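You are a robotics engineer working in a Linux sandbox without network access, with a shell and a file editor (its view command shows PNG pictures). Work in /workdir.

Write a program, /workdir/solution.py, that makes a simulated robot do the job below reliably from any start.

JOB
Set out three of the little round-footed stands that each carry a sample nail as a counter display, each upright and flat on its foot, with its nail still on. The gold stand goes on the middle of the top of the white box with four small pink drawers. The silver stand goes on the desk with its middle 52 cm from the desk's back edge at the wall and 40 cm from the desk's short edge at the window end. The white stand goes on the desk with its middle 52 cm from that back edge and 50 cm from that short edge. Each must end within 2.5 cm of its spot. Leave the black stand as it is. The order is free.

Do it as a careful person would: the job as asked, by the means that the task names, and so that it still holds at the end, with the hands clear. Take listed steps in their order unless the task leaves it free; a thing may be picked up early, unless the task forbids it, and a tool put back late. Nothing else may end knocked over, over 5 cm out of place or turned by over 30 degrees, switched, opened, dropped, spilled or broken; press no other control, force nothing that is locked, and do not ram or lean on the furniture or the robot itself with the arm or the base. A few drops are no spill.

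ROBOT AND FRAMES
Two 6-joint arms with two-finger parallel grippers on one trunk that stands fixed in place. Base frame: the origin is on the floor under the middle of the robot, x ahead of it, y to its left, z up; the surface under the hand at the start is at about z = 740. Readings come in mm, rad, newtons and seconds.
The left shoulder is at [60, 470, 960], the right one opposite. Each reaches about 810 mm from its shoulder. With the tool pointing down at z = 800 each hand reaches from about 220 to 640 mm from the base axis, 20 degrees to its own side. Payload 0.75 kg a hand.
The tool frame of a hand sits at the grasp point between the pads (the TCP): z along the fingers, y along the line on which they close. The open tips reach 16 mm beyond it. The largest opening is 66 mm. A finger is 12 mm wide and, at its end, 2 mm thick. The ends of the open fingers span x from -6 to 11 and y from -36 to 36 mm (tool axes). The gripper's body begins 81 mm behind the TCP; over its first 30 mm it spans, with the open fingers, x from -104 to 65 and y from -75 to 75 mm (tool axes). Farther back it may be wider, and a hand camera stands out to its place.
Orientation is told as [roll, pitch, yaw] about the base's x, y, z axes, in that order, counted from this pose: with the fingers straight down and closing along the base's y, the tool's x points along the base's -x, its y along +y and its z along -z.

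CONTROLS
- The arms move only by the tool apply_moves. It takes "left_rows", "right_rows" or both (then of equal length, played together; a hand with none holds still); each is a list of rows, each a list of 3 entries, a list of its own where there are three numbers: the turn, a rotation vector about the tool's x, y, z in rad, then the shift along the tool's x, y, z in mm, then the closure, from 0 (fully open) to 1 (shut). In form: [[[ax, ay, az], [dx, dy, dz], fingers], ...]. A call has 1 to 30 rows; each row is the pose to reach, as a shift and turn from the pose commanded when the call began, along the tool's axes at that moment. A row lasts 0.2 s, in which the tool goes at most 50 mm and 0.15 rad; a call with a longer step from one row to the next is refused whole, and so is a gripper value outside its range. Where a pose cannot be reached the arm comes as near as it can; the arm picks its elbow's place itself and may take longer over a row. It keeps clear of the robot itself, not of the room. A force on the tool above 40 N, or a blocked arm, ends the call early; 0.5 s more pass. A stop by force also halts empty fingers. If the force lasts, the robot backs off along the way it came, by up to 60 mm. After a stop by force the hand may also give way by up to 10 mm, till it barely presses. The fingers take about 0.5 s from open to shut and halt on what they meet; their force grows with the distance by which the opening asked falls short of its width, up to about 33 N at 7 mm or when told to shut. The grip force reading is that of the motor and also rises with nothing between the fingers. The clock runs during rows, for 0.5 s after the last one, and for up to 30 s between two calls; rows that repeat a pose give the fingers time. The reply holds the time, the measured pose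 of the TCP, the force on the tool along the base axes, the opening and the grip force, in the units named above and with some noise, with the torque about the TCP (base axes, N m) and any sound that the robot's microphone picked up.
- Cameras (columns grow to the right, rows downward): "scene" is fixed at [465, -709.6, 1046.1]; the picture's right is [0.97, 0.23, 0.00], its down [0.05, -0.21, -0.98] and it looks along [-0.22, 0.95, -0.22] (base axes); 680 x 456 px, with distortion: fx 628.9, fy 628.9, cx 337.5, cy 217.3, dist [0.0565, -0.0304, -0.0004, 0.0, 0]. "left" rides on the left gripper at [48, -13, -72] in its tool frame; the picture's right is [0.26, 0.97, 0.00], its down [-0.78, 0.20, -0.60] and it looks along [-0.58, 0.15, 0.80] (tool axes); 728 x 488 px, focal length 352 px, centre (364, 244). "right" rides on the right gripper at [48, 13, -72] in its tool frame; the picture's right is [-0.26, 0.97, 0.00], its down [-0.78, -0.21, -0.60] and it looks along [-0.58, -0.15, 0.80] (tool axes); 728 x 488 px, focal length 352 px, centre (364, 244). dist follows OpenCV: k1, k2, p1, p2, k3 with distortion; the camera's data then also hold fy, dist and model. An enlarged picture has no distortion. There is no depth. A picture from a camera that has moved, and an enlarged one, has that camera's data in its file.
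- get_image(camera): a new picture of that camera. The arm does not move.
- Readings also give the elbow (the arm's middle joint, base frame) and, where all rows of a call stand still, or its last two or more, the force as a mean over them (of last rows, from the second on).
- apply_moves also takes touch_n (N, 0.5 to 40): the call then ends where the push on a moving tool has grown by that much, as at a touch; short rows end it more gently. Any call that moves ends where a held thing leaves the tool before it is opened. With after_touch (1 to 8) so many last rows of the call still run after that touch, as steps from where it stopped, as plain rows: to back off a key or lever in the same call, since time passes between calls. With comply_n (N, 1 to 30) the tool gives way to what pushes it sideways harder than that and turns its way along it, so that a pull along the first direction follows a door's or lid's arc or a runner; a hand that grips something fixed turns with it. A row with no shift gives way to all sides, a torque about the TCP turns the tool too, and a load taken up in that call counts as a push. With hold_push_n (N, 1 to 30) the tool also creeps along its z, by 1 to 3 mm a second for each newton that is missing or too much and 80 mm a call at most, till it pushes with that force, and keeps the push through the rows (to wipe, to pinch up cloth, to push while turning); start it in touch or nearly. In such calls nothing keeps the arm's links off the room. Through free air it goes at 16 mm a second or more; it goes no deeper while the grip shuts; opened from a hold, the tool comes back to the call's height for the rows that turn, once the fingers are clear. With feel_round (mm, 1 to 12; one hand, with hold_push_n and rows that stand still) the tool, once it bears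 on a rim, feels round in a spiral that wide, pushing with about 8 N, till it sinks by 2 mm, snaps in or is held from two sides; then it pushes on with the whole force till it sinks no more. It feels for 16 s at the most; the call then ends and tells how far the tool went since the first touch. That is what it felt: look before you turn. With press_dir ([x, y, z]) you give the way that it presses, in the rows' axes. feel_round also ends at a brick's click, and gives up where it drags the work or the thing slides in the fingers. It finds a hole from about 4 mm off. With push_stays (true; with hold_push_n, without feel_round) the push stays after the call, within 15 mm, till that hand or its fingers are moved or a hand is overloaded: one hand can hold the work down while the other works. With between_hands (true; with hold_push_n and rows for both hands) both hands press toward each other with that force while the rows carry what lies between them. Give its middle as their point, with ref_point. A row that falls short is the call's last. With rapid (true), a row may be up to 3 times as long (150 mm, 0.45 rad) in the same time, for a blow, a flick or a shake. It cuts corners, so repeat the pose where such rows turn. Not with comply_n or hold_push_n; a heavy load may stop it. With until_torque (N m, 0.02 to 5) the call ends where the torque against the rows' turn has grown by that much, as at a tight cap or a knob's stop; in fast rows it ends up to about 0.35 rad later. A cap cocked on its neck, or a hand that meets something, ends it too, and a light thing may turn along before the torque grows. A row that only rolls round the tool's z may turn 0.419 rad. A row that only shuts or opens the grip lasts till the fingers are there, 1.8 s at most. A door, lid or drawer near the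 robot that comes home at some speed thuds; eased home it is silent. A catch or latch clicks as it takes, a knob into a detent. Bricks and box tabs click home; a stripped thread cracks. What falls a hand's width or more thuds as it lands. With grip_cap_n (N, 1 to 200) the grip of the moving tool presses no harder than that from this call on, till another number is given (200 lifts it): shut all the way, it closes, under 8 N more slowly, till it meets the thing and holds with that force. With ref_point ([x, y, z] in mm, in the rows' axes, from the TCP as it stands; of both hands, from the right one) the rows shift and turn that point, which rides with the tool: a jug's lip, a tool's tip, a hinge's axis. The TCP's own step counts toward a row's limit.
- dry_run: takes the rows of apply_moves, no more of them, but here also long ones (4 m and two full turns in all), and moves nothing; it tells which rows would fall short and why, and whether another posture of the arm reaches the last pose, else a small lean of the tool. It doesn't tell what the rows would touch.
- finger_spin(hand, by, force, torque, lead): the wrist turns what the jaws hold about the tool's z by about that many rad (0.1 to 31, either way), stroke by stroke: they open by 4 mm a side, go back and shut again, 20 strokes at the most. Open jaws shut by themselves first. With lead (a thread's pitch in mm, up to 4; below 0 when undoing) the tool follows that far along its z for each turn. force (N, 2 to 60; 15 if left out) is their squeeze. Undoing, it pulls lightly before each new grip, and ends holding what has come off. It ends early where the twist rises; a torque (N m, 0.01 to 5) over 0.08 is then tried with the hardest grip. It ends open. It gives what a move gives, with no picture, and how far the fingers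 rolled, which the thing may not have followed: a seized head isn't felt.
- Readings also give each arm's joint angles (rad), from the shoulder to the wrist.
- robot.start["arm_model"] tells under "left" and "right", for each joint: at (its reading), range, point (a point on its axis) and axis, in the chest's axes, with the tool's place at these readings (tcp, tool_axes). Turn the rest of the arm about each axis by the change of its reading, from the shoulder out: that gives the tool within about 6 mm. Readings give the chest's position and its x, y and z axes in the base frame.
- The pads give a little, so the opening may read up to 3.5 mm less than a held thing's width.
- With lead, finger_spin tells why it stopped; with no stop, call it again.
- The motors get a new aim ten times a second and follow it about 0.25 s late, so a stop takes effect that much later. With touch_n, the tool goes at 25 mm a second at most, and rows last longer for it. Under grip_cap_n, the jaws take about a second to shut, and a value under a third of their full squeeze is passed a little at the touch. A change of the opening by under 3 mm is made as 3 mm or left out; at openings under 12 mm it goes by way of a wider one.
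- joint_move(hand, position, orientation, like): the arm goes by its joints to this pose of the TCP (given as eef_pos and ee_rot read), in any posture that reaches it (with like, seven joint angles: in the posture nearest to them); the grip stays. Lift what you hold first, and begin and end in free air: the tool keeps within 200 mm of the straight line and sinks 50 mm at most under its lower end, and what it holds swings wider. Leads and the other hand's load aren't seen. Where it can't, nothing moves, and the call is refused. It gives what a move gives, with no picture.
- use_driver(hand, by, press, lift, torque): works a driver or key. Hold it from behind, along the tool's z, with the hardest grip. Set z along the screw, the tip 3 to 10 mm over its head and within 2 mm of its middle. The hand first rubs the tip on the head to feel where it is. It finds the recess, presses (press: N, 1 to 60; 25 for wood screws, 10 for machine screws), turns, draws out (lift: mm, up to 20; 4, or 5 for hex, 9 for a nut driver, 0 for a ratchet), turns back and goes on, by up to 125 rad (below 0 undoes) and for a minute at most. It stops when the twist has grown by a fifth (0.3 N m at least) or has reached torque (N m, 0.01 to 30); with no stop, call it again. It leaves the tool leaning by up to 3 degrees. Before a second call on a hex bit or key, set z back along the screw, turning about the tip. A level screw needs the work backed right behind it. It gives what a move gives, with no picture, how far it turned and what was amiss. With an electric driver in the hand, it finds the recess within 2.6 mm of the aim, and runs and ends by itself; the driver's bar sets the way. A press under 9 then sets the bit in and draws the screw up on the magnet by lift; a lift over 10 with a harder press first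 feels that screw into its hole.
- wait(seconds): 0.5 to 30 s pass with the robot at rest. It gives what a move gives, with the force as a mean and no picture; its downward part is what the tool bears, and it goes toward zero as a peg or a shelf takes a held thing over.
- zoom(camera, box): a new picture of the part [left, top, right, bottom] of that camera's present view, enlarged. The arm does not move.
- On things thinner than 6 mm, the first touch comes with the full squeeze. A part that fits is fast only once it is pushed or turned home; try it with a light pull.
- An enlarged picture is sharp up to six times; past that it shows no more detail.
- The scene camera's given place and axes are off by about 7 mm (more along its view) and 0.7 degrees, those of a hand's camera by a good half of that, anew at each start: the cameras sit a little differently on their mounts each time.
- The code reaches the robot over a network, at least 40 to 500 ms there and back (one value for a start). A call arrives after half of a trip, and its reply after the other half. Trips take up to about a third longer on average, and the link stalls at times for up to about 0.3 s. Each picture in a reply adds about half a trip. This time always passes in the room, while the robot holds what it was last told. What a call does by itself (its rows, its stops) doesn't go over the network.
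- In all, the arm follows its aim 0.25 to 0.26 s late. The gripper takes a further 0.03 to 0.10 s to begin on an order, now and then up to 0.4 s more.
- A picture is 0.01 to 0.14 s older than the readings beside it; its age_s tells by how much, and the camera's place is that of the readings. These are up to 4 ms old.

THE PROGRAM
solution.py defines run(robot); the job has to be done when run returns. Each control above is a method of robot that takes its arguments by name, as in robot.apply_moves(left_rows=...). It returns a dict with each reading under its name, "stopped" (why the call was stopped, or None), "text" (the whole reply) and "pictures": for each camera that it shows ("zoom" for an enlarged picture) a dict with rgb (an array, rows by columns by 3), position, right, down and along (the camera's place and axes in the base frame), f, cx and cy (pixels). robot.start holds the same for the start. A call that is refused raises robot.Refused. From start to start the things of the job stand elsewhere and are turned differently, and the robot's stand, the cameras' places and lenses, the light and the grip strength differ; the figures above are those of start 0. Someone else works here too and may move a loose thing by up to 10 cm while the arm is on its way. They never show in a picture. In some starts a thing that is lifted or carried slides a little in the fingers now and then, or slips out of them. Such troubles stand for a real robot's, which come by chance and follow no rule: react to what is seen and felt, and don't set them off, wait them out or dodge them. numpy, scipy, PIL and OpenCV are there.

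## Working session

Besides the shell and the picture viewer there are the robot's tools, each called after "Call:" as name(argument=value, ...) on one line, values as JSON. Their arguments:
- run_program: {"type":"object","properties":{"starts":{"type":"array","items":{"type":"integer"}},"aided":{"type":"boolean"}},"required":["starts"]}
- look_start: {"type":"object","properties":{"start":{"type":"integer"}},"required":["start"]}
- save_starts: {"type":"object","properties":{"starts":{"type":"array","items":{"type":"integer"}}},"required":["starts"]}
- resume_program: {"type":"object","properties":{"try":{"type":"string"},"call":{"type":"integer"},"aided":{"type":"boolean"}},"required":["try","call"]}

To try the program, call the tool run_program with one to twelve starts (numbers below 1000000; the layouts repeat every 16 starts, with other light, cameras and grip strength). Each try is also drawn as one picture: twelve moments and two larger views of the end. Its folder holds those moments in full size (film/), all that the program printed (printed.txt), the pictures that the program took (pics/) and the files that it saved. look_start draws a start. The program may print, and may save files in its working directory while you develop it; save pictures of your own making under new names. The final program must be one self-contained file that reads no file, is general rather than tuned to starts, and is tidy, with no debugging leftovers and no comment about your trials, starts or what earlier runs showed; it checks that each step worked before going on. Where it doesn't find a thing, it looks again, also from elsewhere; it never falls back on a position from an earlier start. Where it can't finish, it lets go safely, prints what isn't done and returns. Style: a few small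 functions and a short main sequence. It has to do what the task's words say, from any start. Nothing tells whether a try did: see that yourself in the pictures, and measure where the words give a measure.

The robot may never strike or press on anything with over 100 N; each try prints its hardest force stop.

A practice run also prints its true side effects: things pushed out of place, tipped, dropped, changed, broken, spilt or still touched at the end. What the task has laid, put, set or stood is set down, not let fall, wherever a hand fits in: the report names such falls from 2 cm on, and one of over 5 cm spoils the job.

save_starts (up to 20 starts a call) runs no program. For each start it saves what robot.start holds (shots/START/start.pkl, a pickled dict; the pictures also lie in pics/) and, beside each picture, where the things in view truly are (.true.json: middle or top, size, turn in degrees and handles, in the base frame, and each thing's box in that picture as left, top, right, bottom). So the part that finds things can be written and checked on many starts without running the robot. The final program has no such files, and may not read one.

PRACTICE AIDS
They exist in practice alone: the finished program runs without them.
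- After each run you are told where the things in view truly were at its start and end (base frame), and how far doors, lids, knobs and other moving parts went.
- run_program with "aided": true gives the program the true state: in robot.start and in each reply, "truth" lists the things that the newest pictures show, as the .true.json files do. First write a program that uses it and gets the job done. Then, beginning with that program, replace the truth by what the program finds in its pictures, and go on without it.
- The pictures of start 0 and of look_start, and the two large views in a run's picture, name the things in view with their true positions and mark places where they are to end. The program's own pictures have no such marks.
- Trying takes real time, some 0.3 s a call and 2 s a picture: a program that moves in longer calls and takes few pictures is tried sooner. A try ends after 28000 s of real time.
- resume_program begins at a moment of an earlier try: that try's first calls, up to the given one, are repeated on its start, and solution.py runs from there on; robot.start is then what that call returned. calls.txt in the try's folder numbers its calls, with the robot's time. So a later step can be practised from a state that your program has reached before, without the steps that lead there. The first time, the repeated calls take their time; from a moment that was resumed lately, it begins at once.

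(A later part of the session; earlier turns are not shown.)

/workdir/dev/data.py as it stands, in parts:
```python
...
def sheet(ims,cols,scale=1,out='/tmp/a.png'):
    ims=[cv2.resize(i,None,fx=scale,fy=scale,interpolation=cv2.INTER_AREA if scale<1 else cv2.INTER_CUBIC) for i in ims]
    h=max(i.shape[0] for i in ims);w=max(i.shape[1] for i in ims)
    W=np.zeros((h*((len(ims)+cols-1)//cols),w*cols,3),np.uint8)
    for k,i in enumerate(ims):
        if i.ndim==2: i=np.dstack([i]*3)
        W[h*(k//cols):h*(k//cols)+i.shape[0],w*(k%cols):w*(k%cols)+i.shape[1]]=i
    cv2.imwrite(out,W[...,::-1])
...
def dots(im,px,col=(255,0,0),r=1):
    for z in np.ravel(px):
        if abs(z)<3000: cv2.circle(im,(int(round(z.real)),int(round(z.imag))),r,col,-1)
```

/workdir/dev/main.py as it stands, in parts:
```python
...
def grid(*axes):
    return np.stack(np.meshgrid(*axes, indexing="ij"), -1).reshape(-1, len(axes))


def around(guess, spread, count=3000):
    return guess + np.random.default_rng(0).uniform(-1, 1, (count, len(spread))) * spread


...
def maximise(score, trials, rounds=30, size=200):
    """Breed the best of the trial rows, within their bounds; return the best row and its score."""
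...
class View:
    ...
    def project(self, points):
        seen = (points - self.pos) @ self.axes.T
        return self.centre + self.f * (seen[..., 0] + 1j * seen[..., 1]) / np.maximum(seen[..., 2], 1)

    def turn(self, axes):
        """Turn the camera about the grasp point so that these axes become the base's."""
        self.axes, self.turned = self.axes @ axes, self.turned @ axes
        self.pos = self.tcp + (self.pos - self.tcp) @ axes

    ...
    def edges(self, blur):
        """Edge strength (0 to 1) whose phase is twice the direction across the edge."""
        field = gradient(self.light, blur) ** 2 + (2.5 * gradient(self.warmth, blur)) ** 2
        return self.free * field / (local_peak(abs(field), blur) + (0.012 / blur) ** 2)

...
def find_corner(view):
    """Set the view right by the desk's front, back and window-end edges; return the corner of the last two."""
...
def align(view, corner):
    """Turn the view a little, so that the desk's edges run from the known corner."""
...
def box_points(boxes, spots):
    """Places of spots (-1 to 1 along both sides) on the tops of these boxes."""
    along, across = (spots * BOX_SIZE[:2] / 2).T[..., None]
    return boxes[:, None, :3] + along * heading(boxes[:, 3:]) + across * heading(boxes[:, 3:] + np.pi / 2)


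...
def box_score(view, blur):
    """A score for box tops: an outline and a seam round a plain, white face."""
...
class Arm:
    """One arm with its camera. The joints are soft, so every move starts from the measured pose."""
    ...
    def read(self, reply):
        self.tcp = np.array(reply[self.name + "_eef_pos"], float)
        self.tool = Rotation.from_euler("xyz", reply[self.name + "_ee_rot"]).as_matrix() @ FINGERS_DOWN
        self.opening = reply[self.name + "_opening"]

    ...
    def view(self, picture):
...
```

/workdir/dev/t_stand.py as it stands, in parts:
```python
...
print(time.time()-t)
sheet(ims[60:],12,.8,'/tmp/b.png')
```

View /workdir/runs/006_start0/film.png

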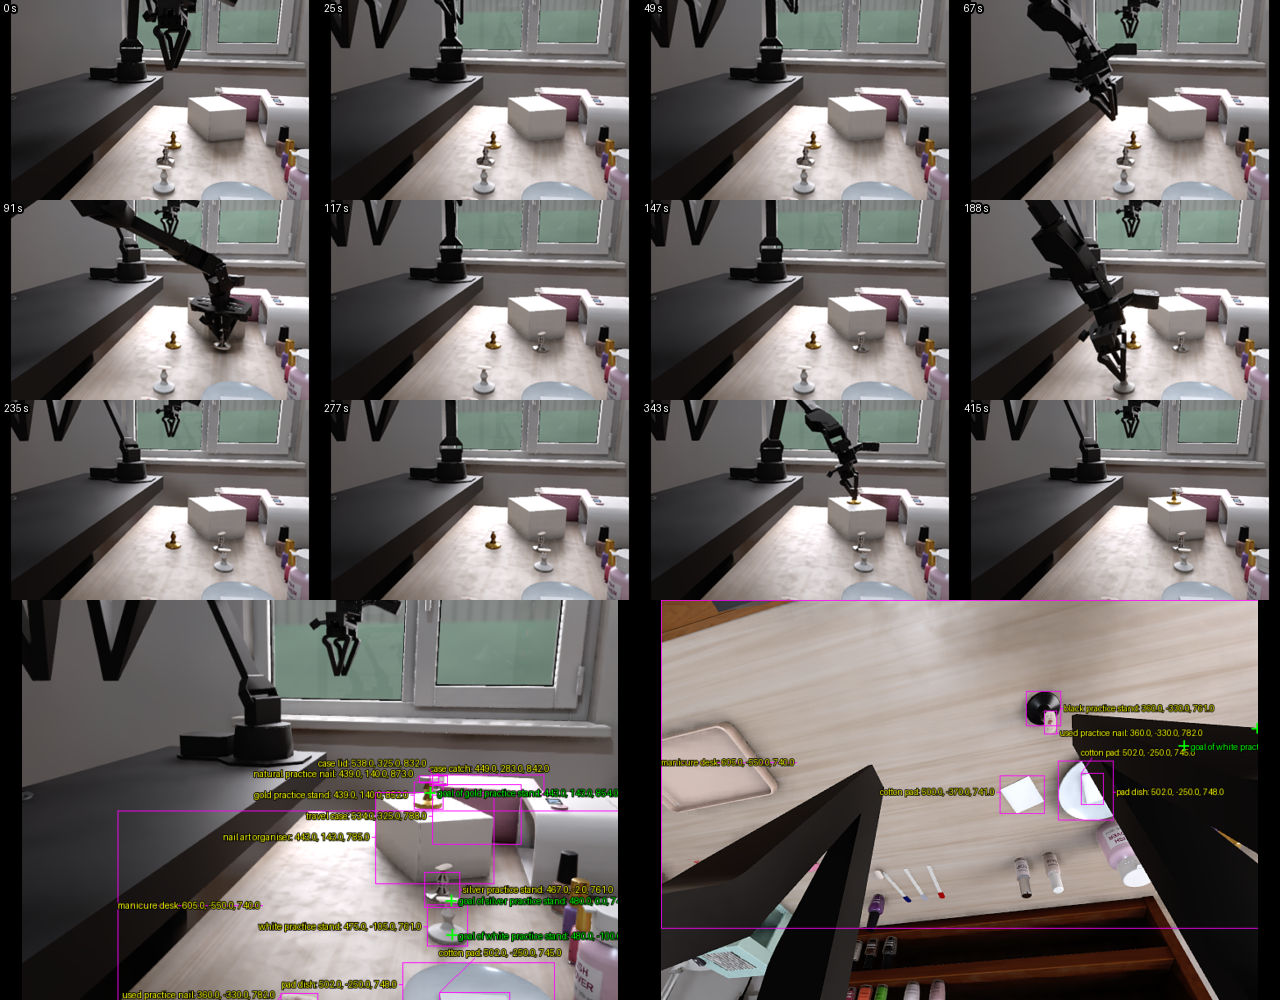

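```bash
cd /workdir; grep -v -e "  mv " -e "  cand" -e "  pic" runs/006_start0/log.txt | cut -c1-190
```

```text
seat left [ 0.3 -0.7  7.3]
seat right [-0.75 -3.85  3.44]
corner [186.0 997.0 400.1] [0.38 0.49 0.30] [1.93 0.55 0.40]
corner [186.4 998.8 400.4] [0.49 0.48 0.31] [1.97 0.56 0.41]
corner [185.8 996.8 400.7] [0.49 0.48 0.31] [1.90 0.47 0.37]
align [-0.13 -0.14  0.53] 0.78
box [439.1 144.9 831.0   2.1] 0.39
zoomed silver [ 481.2 -206.3  740.0] [-0.03 -0.09  1.00] 0.16 [-0.74  0.12  0.21 -0.20] nail -5.8 0.06
zoomed silver [469.1 270.1 740.0] [ 0.03 -0.02  1.00] 0.23 [-1.22 -0.50 -0.28  0.11] nail 9.0 0.20
zoomed None [479.8 309.3 740.0] [-0.01  0.02  1.00] 0.22 [-0.08 -0.00  0.10  0.04] nail 94.6 0.21
zoomed white [ 561.1 -258.9  740.0] [0.05 0.02 1.00] 0.13 [ 0.04  0.06  0.12 -0.06] nail -93.5 0.33
align [-0.02 -0.03  0.32] 0.87
box [439.5 144.3 831.0   2.1] 0.42
zoomed white [ 364.0 -217.3  740.0] [-0.01  0.00  1.00] 0.61 [ 0.13  0.18  0.24 -0.11] nail 7.4 0.59
zoomed gold [344.1  -7.2 740.0] [ 0.02 -0.03  1.00] 0.61 [-0.91 -0.52 -0.39  0.80] nail 1.58 0.65
zoomed silver [ 344.6 -107.9  740.0] [-0.02  0.03  1.00] 0.46 [-0.75 -0.63 -0.08  0.01] nail 4.5 0.62
align [ 0.06  0.00 -0.02] 0.82
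box [439.6 143.8 831.0   2.1] 0.46
corner [185.2 994.3 400.5] [0.40 0.48 0.31] [1.89 0.47 0.32]
align [-0.11 -0.23  0.54] 0.82
box [439.5 143.7 831.0   2.1] 0.43
align [-0.06 -0.03  0.25] 0.85
box [439.2 143.9 831.0   2.1] 0.33
align [ 0.05 -0.02  0.00] 0.81
box [439.4 143.7 831.0   2.1] 0.42
corner [ 186.0 1000.0  400.8] [0.58 0.48 0.34] [1.86 0.68 0.38]
align [-0.04 -0.27  0.45] 0.74
box [440.6 142.9 831.0   2.1] 0.34
align [-0.04 -0.07  0.34] 0.87
box [439.8 142.8 831.0   2.1] 0.35
align [ 0.00 -0.04  0.03] 0.84
box [440.5 142.3 831.0   2.1] 0.34
corner [ 186.2 1000.7  400.6] [0.27 0.50 0.33] [1.90 0.83 0.46]
align [-0.13 -0.22  0.49] 0.79
box [440.8 143.2 831.0   2.1] 0.45
align [-0.06 -0.06  0.30] 0.89
box [440.6 142.9 831.0   2.1] 0.40
align [-0.03  0.02  0.00] 0.85
box [440.6 142.6 831.0   2.1] 0.40
SCENE [997.9 400.2 740.0] [439.6 143.8 831.0   2.1] white [ 364. -217.  740.] gold [344.  -7. 740.] silver [ 345. -108.  740.] ['silver', 'white', 'gold']
plan silver 12.5 right [  0.0 -24.0   4.5] [ -0.0 -24.0  60.0]
servo 100.0 [ 333.5 -108.4  735.3] [ 2.20 -2.27] 0.41 silver [-1.70 -0.42  0.20 -0.10] miss [10.9 -0.7 98.3]
servo 45.0 [ 336.6 -111.3  735.7] [ 0.55 -2.56] 0.49 silver [-1.45 -0.29  0.22 -0.12] miss [-1.7 -2.8 44.5]
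servo 12.0 [ 337.8 -112.0  737.9] [ 0.55 -3.03] 0.49 silver [-2.00 -1.23  0.33 -0.15] miss [-2.9  0.0  9.1]
servo 0.00 [ 337.8 -112.2  738.5] [ 1.04 -2.95] 0.48 silver [-1.92 -1.45  0.33 -0.15] miss [-0.30 -0.93 -0.95]
hold [-5.9 -4.5 -2.5] 762.0 [477.9   0.2 740.0]
touch [0.6 1.4 4.9]
corner [184.5 993.3 401.3] [0.41 0.48 0.32] [1.90 0.36 0.29]
align [-0.14 -0.16  0.49] 0.79
box [438.6 145.3 831.0   2.1] 0.46
zoomed silver [470.4   2.6 740.0] [ 0.04 -0.01  1.00] 0.44 [-0.65 -0.18  0.29 -0.08] nail 64.5 0.67
zoomed white [485.5 311.6 740.0] [0.05 0.00 1.00] 0.19 [0.08 0.12 0.19 0.01] nail 82.8 0.33
zoomed white [406.0 375.8 740.0] [-0.04 -0.02  1.00] 0.15 [ 0.04  0.10  0.13 -0.03] nail -4.1 0.40
zoomed white [ 556.3 -236.0  740.0] [-0.02  0.05  1.00] 0.10 [-0.00  0.05  0.09 -0.05] nail -94.7 0.29
align [-0.04 -0.05  0.27] 0.87
box [438.4 145.3 831.0   2.1] 0.42
zoomed white [ 363.6 -216.4  740.0] [-0.00  0.00  1.00] 0.59 [ 0.13  0.18  0.24 -0.10] nail 7.0 0.60
zoomed gold [343.5  -6.5 740.0] [ 0.02 -0.04  1.00] 0.61 [-0.93 -0.53 -0.37  0.80] nail 2.31 0.64
align [-0.00 -0.01 -0.05] 0.82
box [438.8 144.0 831.0   2.1] 0.43
corner [185.2 995.2 400.6] [0.39 0.48 0.31] [1.90 0.49 0.34]
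align [-0.13 -0.21  0.55] 0.82
box [439.8 143.7 831.0   2.1] 0.38
align [ 0.04 -0.10  0.26] 0.87
box [439.5 144.0 831.0   2.1] 0.39
align [0.00 0.01 0.03] 0.81
box [439.9 143.4 831.0   2.1] 0.41
corner [ 186.4 1001.4  401.0] [0.55 0.48 0.34] [1.84 0.66 0.37]
align [-0.07 -0.12  0.57] 0.73
box [440.8 142.8 831.0   2.1] 0.37
align [ 0.00 -0.02  0.28] 0.87
box [440.7 143.0 831.0   2.1] 0.34
align [-0.01  0.03  0.04] 0.84
box [440.7 142.9 831.0   2.1] 0.32
corner [ 186.0 1000.3  400.9] [0.27 0.49 0.32] [1.84 0.78 0.41]
align [-0.12 -0.17  0.52] 0.79
box [440.6 143.0 831.0   2.1] 0.37
align [-0.06 -0.02  0.29] 0.87
box [440.5 142.9 831.0   2.1] 0.39
align [-0.03  0.05  0.03] 0.84
box [440.8 142.9 831.0   2.1] 0.40
SCENE [997.9 400.2 740.0] [438.6 145.3 831.0   2.1] silver [470.   3. 740.] white [ 364. -216.  740.] gold [343.  -6. 740.] ['white', 'gold']
plan white 1.30 right [  0.0 -20.0   7.0] [ -0.0 -20.0  10.0]
servo 100.0 [ 354.3 -216.2  738.2] [ 0.41 -2.82] 0.52 white [ 0.03  0.08  0.22 -0.10] miss [10.4 -0.4 97.8]
servo 45.0 [ 355.9 -219.6  739.3] [ 0.64 -2.68] 0.58 white [-0.05  0.14  0.32 -0.11] miss [-1.6 -5.0 44.0]
servo 12.0 [ 358.1 -220.8  740.0] [-0.24 -2.86] 0.54 white [-0.38  0.21  0.41 -0.14] miss [-1.4 -1.3 12.7]
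servo 0.00 [ 358.1 -221.3  741.2] [ 0.75 -2.55] 0.55 white [-0.46  0.16  0.40 -0.15] miss [-1.75  0.26 -1.92]
servo 0.00 [ 358.1 -220.9  740.8] [ 0.56 -2.67] 0.58 white [-0.36  0.21  0.42 -0.15] miss [0.27 1.10 0.56]
hold [-2.8 -6.8  2.8] 762.0 [477.9 -99.8 740.0]
touch [ 1.44 -0.02 -2.20]
corner [186.7 995.7 400.7] [0.49 0.48 0.30] [1.96 0.44 0.37]
align [-0.12 -0.15  0.44] 0.81
box [438.9 144.4 831.0   2.1] 0.43
zoomed white [ 479.2 -101.6  740.0] [-0.01 -0.00  1.00] 0.65 [ 0.15  0.20  0.28 -0.12] nail 7.6 0.68
zoomed silver [467.9 270.9 740.0] [ 0.01 -0.03  1.00] 0.21 [-1.32 -0.54 -0.30  0.09] nail 21.4 0.16
zoomed silver [ 481.5 -206.2  740.0] [ 0.01 -0.08  1.00] 0.17 [-0.73  0.13  0.22 -0.20] nail 56.0 0.07
align [-0.07 -0.04  0.26] 0.88
box [439.0 144.0 831.0   2.1] 0.45
zoomed gold [343.9  -7.0 740.0] [ 0.02 -0.03  1.00] 0.62 [-0.92 -0.52 -0.37  0.81] nail 1.77 0.64
align [-0.05  0.02 -0.02] 0.81
box [439.4 143.7 831.0   2.1] 0.43
zoomed silver [471.1 270.1 740.0] [-0.04  0.07  1.00] 0.21 [-1.17 -0.54 -0.28  0.13] nail 28.3 0.15
corner [185.1 994.8 401.0] [0.40 0.49 0.31] [1.88 0.49 0.31]
align [-0.17 -0.21  0.59] 0.82
box [439.8 143.7 831.0   2.1] 0.45
zoomed silver [471.0   2.1 740.0] [0.01 0.02 1.00] 0.49 [-1.05 -0.28  0.34 -0.07] nail 64.5 0.70
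align [-0.07 -0.08  0.34] 0.85
box [439.3 143.9 831.0   2.1] 0.35
align [-0.03 -0.01  0.03] 0.81
box [439.6 143.7 831.0   2.1] 0.41
corner [185.6 998.6 400.7] [0.57 0.48 0.34] [1.86 0.58 0.38]
align [-0.05 -0.13  0.29] 0.75
box [440.3 143.4 831.0   2.1] 0.35
align [-0.05 -0.05  0.27] 0.87
box [440.1 142.6 831.0   2.1] 0.36
align [-0.00  0.03  0.01] 0.84
box [439.8 143.0 831.0   2.1] 0.34
corner [ 186.3 1000.1  400.6] [0.27 0.49 0.33] [1.85 0.76 0.49]
align [-0.07 -0.17  0.43] 0.79
box [440.4 143.1 831.0   2.1] 0.42
align [-0.03 -0.03  0.25] 0.87
box [440.6 142.8 831.0   2.1] 0.39
align [ 0.02  0.06 -0.05] 0.84
box [440.9 142.6 831.0   2.1] 0.44
SCENE [997.9 400.2 740.0] [439.0 144.0 831.0   2.1] white [ 479. -102.  740.] gold [344.  -7. 740.] silver [471.   2. 740.] ['gold']
plan gold 8.1 left [  0.0 -20.0   1.8] [  0.0 -20.0   0.0]
servo 100.0 [346.6   0.0 736.7] [ 0.14 -2.20] 0.58 gold [-1.07 -0.47  0.29  0.79] miss [ -0.2   5.2 102.0]
servo 45.0 [346.6  -1.9 737.7] [-0.16 -1.93] 0.68 gold [-1.28 -0.56  0.39  0.84] miss [ 0.2 -0.9 42.4]
servo 12.0 [346.5  -3.0 738.6] [-0.34 -1.72] 0.70 gold [-1.59 -0.90  0.19  0.84] miss [ 0.4 -0.6 10.8]
servo 0.00 [346.6  -3.0 738.9] [-0.54 -1.73] 0.65 gold [-1.81 -1.06 -0.10  0.81] miss [-0.40 -0.77 -0.25]
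hold [ 4.2  2.6 -1.0] 853.0 [439.0 144.0 831.0]
touch [ 1.89 -1.51 -0.60]
corner [185.9 997.1 400.3] [0.42 0.48 0.33] [1.96 0.48 0.40]
align [-0.13 -0.23  0.51] 0.81
box [439.9 143.7 831.0   2.1] 0.21
zoomed white [ 478.9 -102.2  740.0] [-0.01 -0.00  1.00] 0.61 [ 0.15  0.20  0.27 -0.11] nail 7.2 0.70
zoomed gold [442.2 143.0 831.0] [ 0.02 -0.00  1.00] 0.56 [-1.29 -0.85 -0.46  1.00] nail -4.8 0.76
zoomed None [469.7   1.5 740.0] [-0.05  0.03  1.00] 0.45 [-0.46 -0.10  0.28 -0.08] nail -130.3 0.54
align [-0.02 -0.05  0.28] 0.87
box [439.9 144.1 831.0   2.1] 0.17
align [ 0.05 -0.00 -0.04] 0.81
box [440.0 143.2 831.0   2.1] 0.27
corner [185.6 996.5 400.4] [0.39 0.48 0.30] [1.94 0.51 0.34]
align [-0.16 -0.18  0.54] 0.82
box [440.1 143.2 831.0   2.1] 0.25
zoomed silver [ 488.9 -201.4  740.0] [ 0.06 -0.00  1.00] 0.14 [-0.66  0.17  0.23 -0.21] nail 106.5 0.33
zoomed silver [471.6   1.8 740.0] [0.00 0.02 1.00] 0.51 [-1.08 -0.27  0.34 -0.07] nail 65.1 0.71
align [-0.08 -0.04  0.34] 0.85
box [440.0 143.0 831.0   2.1] 0.19
align [-0.01  0.03  0.03] 0.81
box [440.3 143.1 831.0   2.1] 0.21
corner [ 186.3 1001.9  401.2] [0.57 0.48 0.34] [1.85 0.70 0.39]
align [-0.12 -0.12  0.54] 0.73
box [276.6 -39.6 831.0   1.6] 0.19
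align [-0.08 -0.01  0.28] 0.87
box [657.0 161.8 831.0   1.6] 0.21
align [ 0.01 -0.01  0.03] 0.83
box [441.0 141.9 831.0   2.1] 0.21
corner [ 186.7 1002.4  400.3] [0.27 0.49 0.32] [1.87 0.89 0.50]
align [-0.09 -0.23  0.54] 0.79
box [294.0  63.4 831.0   1.8] 0.12
align [-0.05 -0.08  0.29] 0.87
box [440.9 142.2 831.0   2.1] 0.32
align [ 0.00  0.02 -0.03] 0.84
box [454.2 148.7 831.0   2.1] 0.22
SCENE [997.9 400.2 740.0] [440.9 142.2 831.0   2.1] white [ 479. -102.  740.] gold [442. 143. 831.] silver [472.   2. 740.] []
cpu 125.8
```

```bash
cd /workdir && cat > dev/replay.py <<'E'
import sys,pickle,glob,types,os,numpy as np,cv2
sys.path.insert(0,'dev')
import main as M
from data import sheet,dots
np.set_printoptions(suppress=True,linewidth=200,precision=2)
M.note=lambda *a:None
def pictures(d):
    """yield (index, kind, arm, view, truth) for a run folder"""
    st,L=pickle.load(open(d+'/log.pkl','rb')); rb=types.SimpleNamespace(start=st)
    A={h:M.Arm(rb,h) for h in('left','right')}; T={}
    for h in A: A[h].view(st['pictures'][h])
    for i,(n,k,r) in enumerate([('start',{},st)]+L):
        for t in r.get('truth') or []: T[t['name']]=t
        if n=='apply_moves':
            for h in A:
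                if h+'_rows' in k: A[h].read(r)
        elif n in('get_image','zoom') and k['camera'] in A:
            a=A[k['camera']]; yield i,n,a,a.view(r['pictures']['zoom' if n=='zoom' else a.name]),dict(T)
def surveys(d):
    """corrected survey views (cached)"""
    c=d+'/surv.pkl'; cache=pickle.load(open('/tmp/'+c.replace('/','_'),'rb')) if os.path.exists('/tmp/'+c.replace('/','_')) else {}
    first=None
    for i,n,a,v,T in pictures(d):
        if n=='zoom' or a.tcp[2]<1060 or a.name!='left': continue
        if i in cache: v.turn(cache[i])
        else:
            lean=np.degrees(np.arcsin(a.tool[0,2]))
            if lean<1 and (first is None or np.linalg.norm(first.tcp-v.tcp)>30):
                corner=M.find_corner(v); first=v if corner is not None else None
                if first is None: continue
            elif first is None: continue
            else: v.turn(first.turned); M.align(v,corner)
            cache[i]=v.turned
        yield i,v,T
    pickle.dump(cache,open('/tmp/'+c.replace('/','_'),'wb'))
def dirs(*pats): return [d for p in pats for d in sorted(glob.glob('runs/'+p))]
def true_box(T):
    B=T['nail art organiser']; y=np.radians(B['yaw']); return np.r_[np.array(B['centre'][:2])+7*np.array([-np.sin(y),np.cos(y)]),831,y]
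E
cat > /tmp/t.py <<'E'
from replay import *
ims=[]
for d in dirs('006*'):
    S=list(surveys(d))
    for i,v,T in (S[-4],S[-3]):
        b,f=M.maximise(M.box_score(v,2),M.around(true_box(T),[12,12,0,.05],500))
        c=v.project(b[:3]); c=complex(int(c.real),int(c.imag))
        for src in np.uint8(v.rgb),np.dstack([np.uint8(255*abs(v.edges(1.5)))]*3):
            im=cv2.resize(cv2.getRectSubPix(src,(221,151),(c.real,c.imag)),None,fx=2,fy=2,interpolation=cv2.INTER_CUBIC)
            dots(im,(v.project(M.box_points(b[None],M.grid([-1,-.5,0,.5,1],[-1,0,1])))-c+110+75j)*2+.5+.5j,(255,0,0),1); ims.append(im)
        print(d,i,b-true_box(T),f)
sheet(ims,4)
ims=[]
for d in dirs('006*'):
    ims+=[np.uint8(v.rgb) for i,n,a,v,T in pictures(d) if a.name=='left' and a.tcp[2]<1000][-3:]
sheet(ims,3,.8,'/tmp/b.png')
E
PYTHONPATH=dev python3 /tmp/t.py
```

```text
Traceback (most recent call last):
  File "/tmp/t.py", line 1, in <module>
    from replay import *
  File "/workdir/dev/replay.py", line 1, in <module>
    import sys,pickle,glob,types,os,numpy as np,cv2
ModuleNotFoundError: No module named 'cv2'
```

View /tmp/a.png

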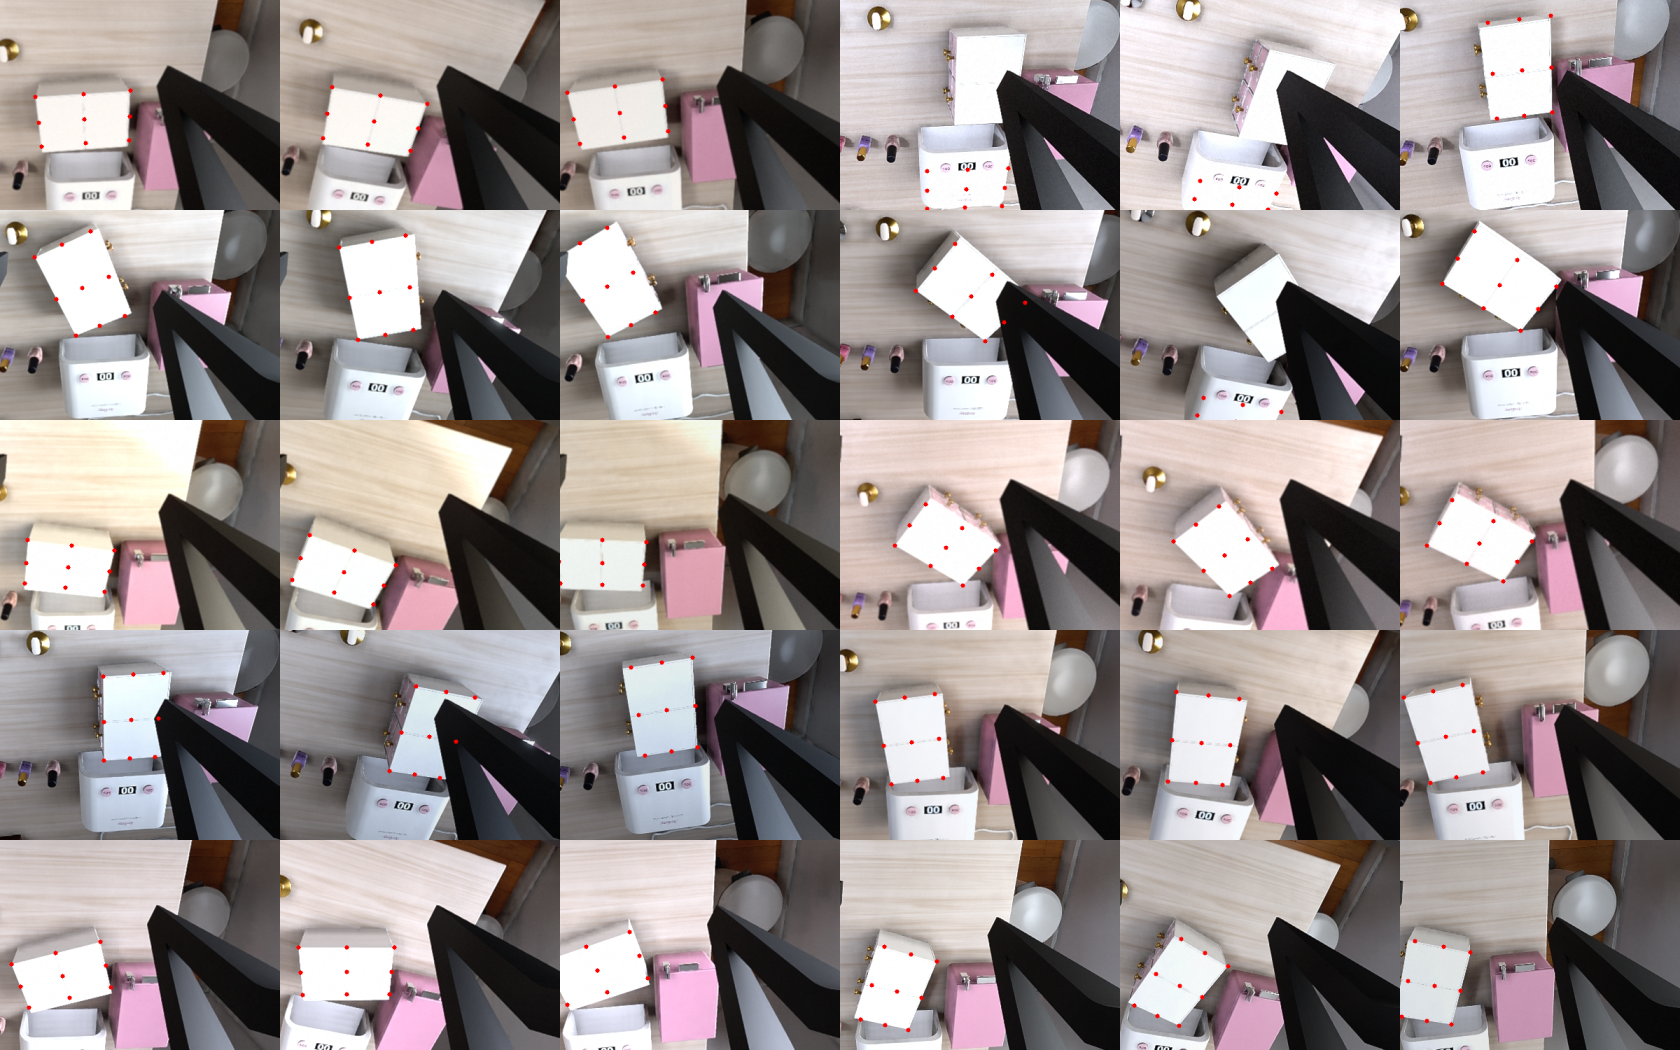

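View /tmp/b.png

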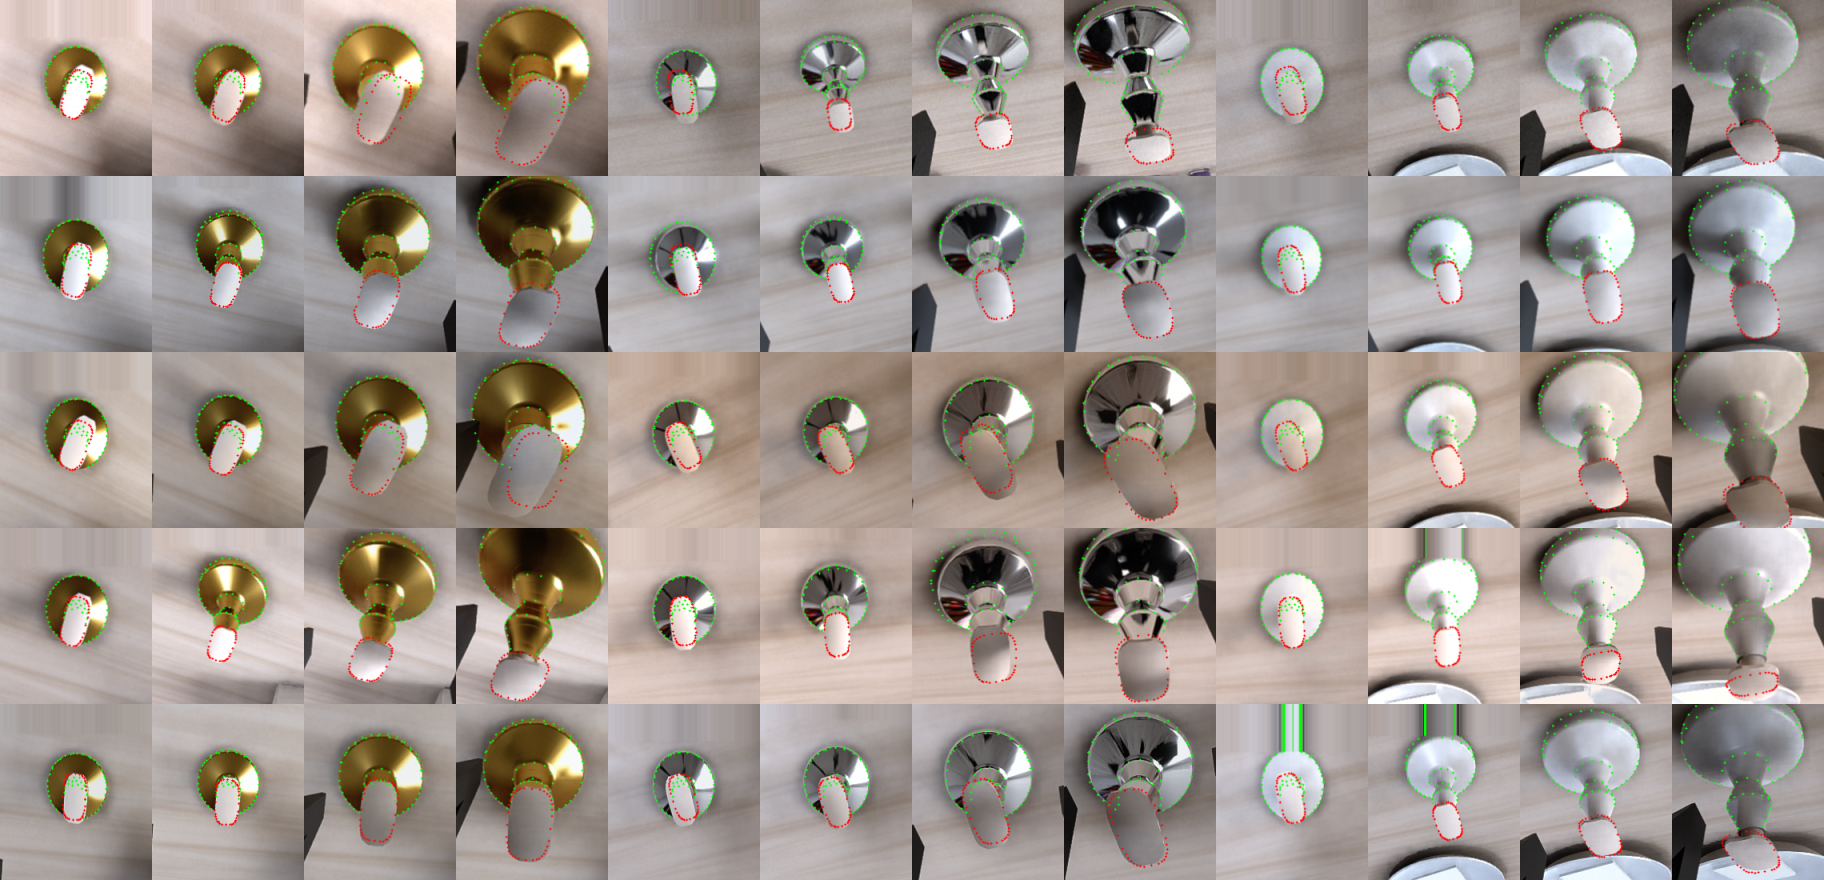

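```bash
cd /workdir; cp /tmp/t.py dev/t1.py && python3 dev/t1.py
```

```text
runs/006_start0 283 [4.49 2.45 0.   0.  ] 0.2809551044972677
runs/006_start0 285 [ 4.48  2.38  0.   -0.  ] 0.2246658487132337
runs/006_start14 302 [-0.49 -5.07  0.   -0.  ] 0.3473399007885352
runs/006_start14 304 [ 0.28 -5.92  0.    0.  ] 0.3060314329268713
runs/006_start2 224 [  1.49 -11.99   0.    -0.  ] 0.177899832585089
runs/006_start2 226 [ 1.45 -0.48  0.    0.  ] 0.15379168184860115
```

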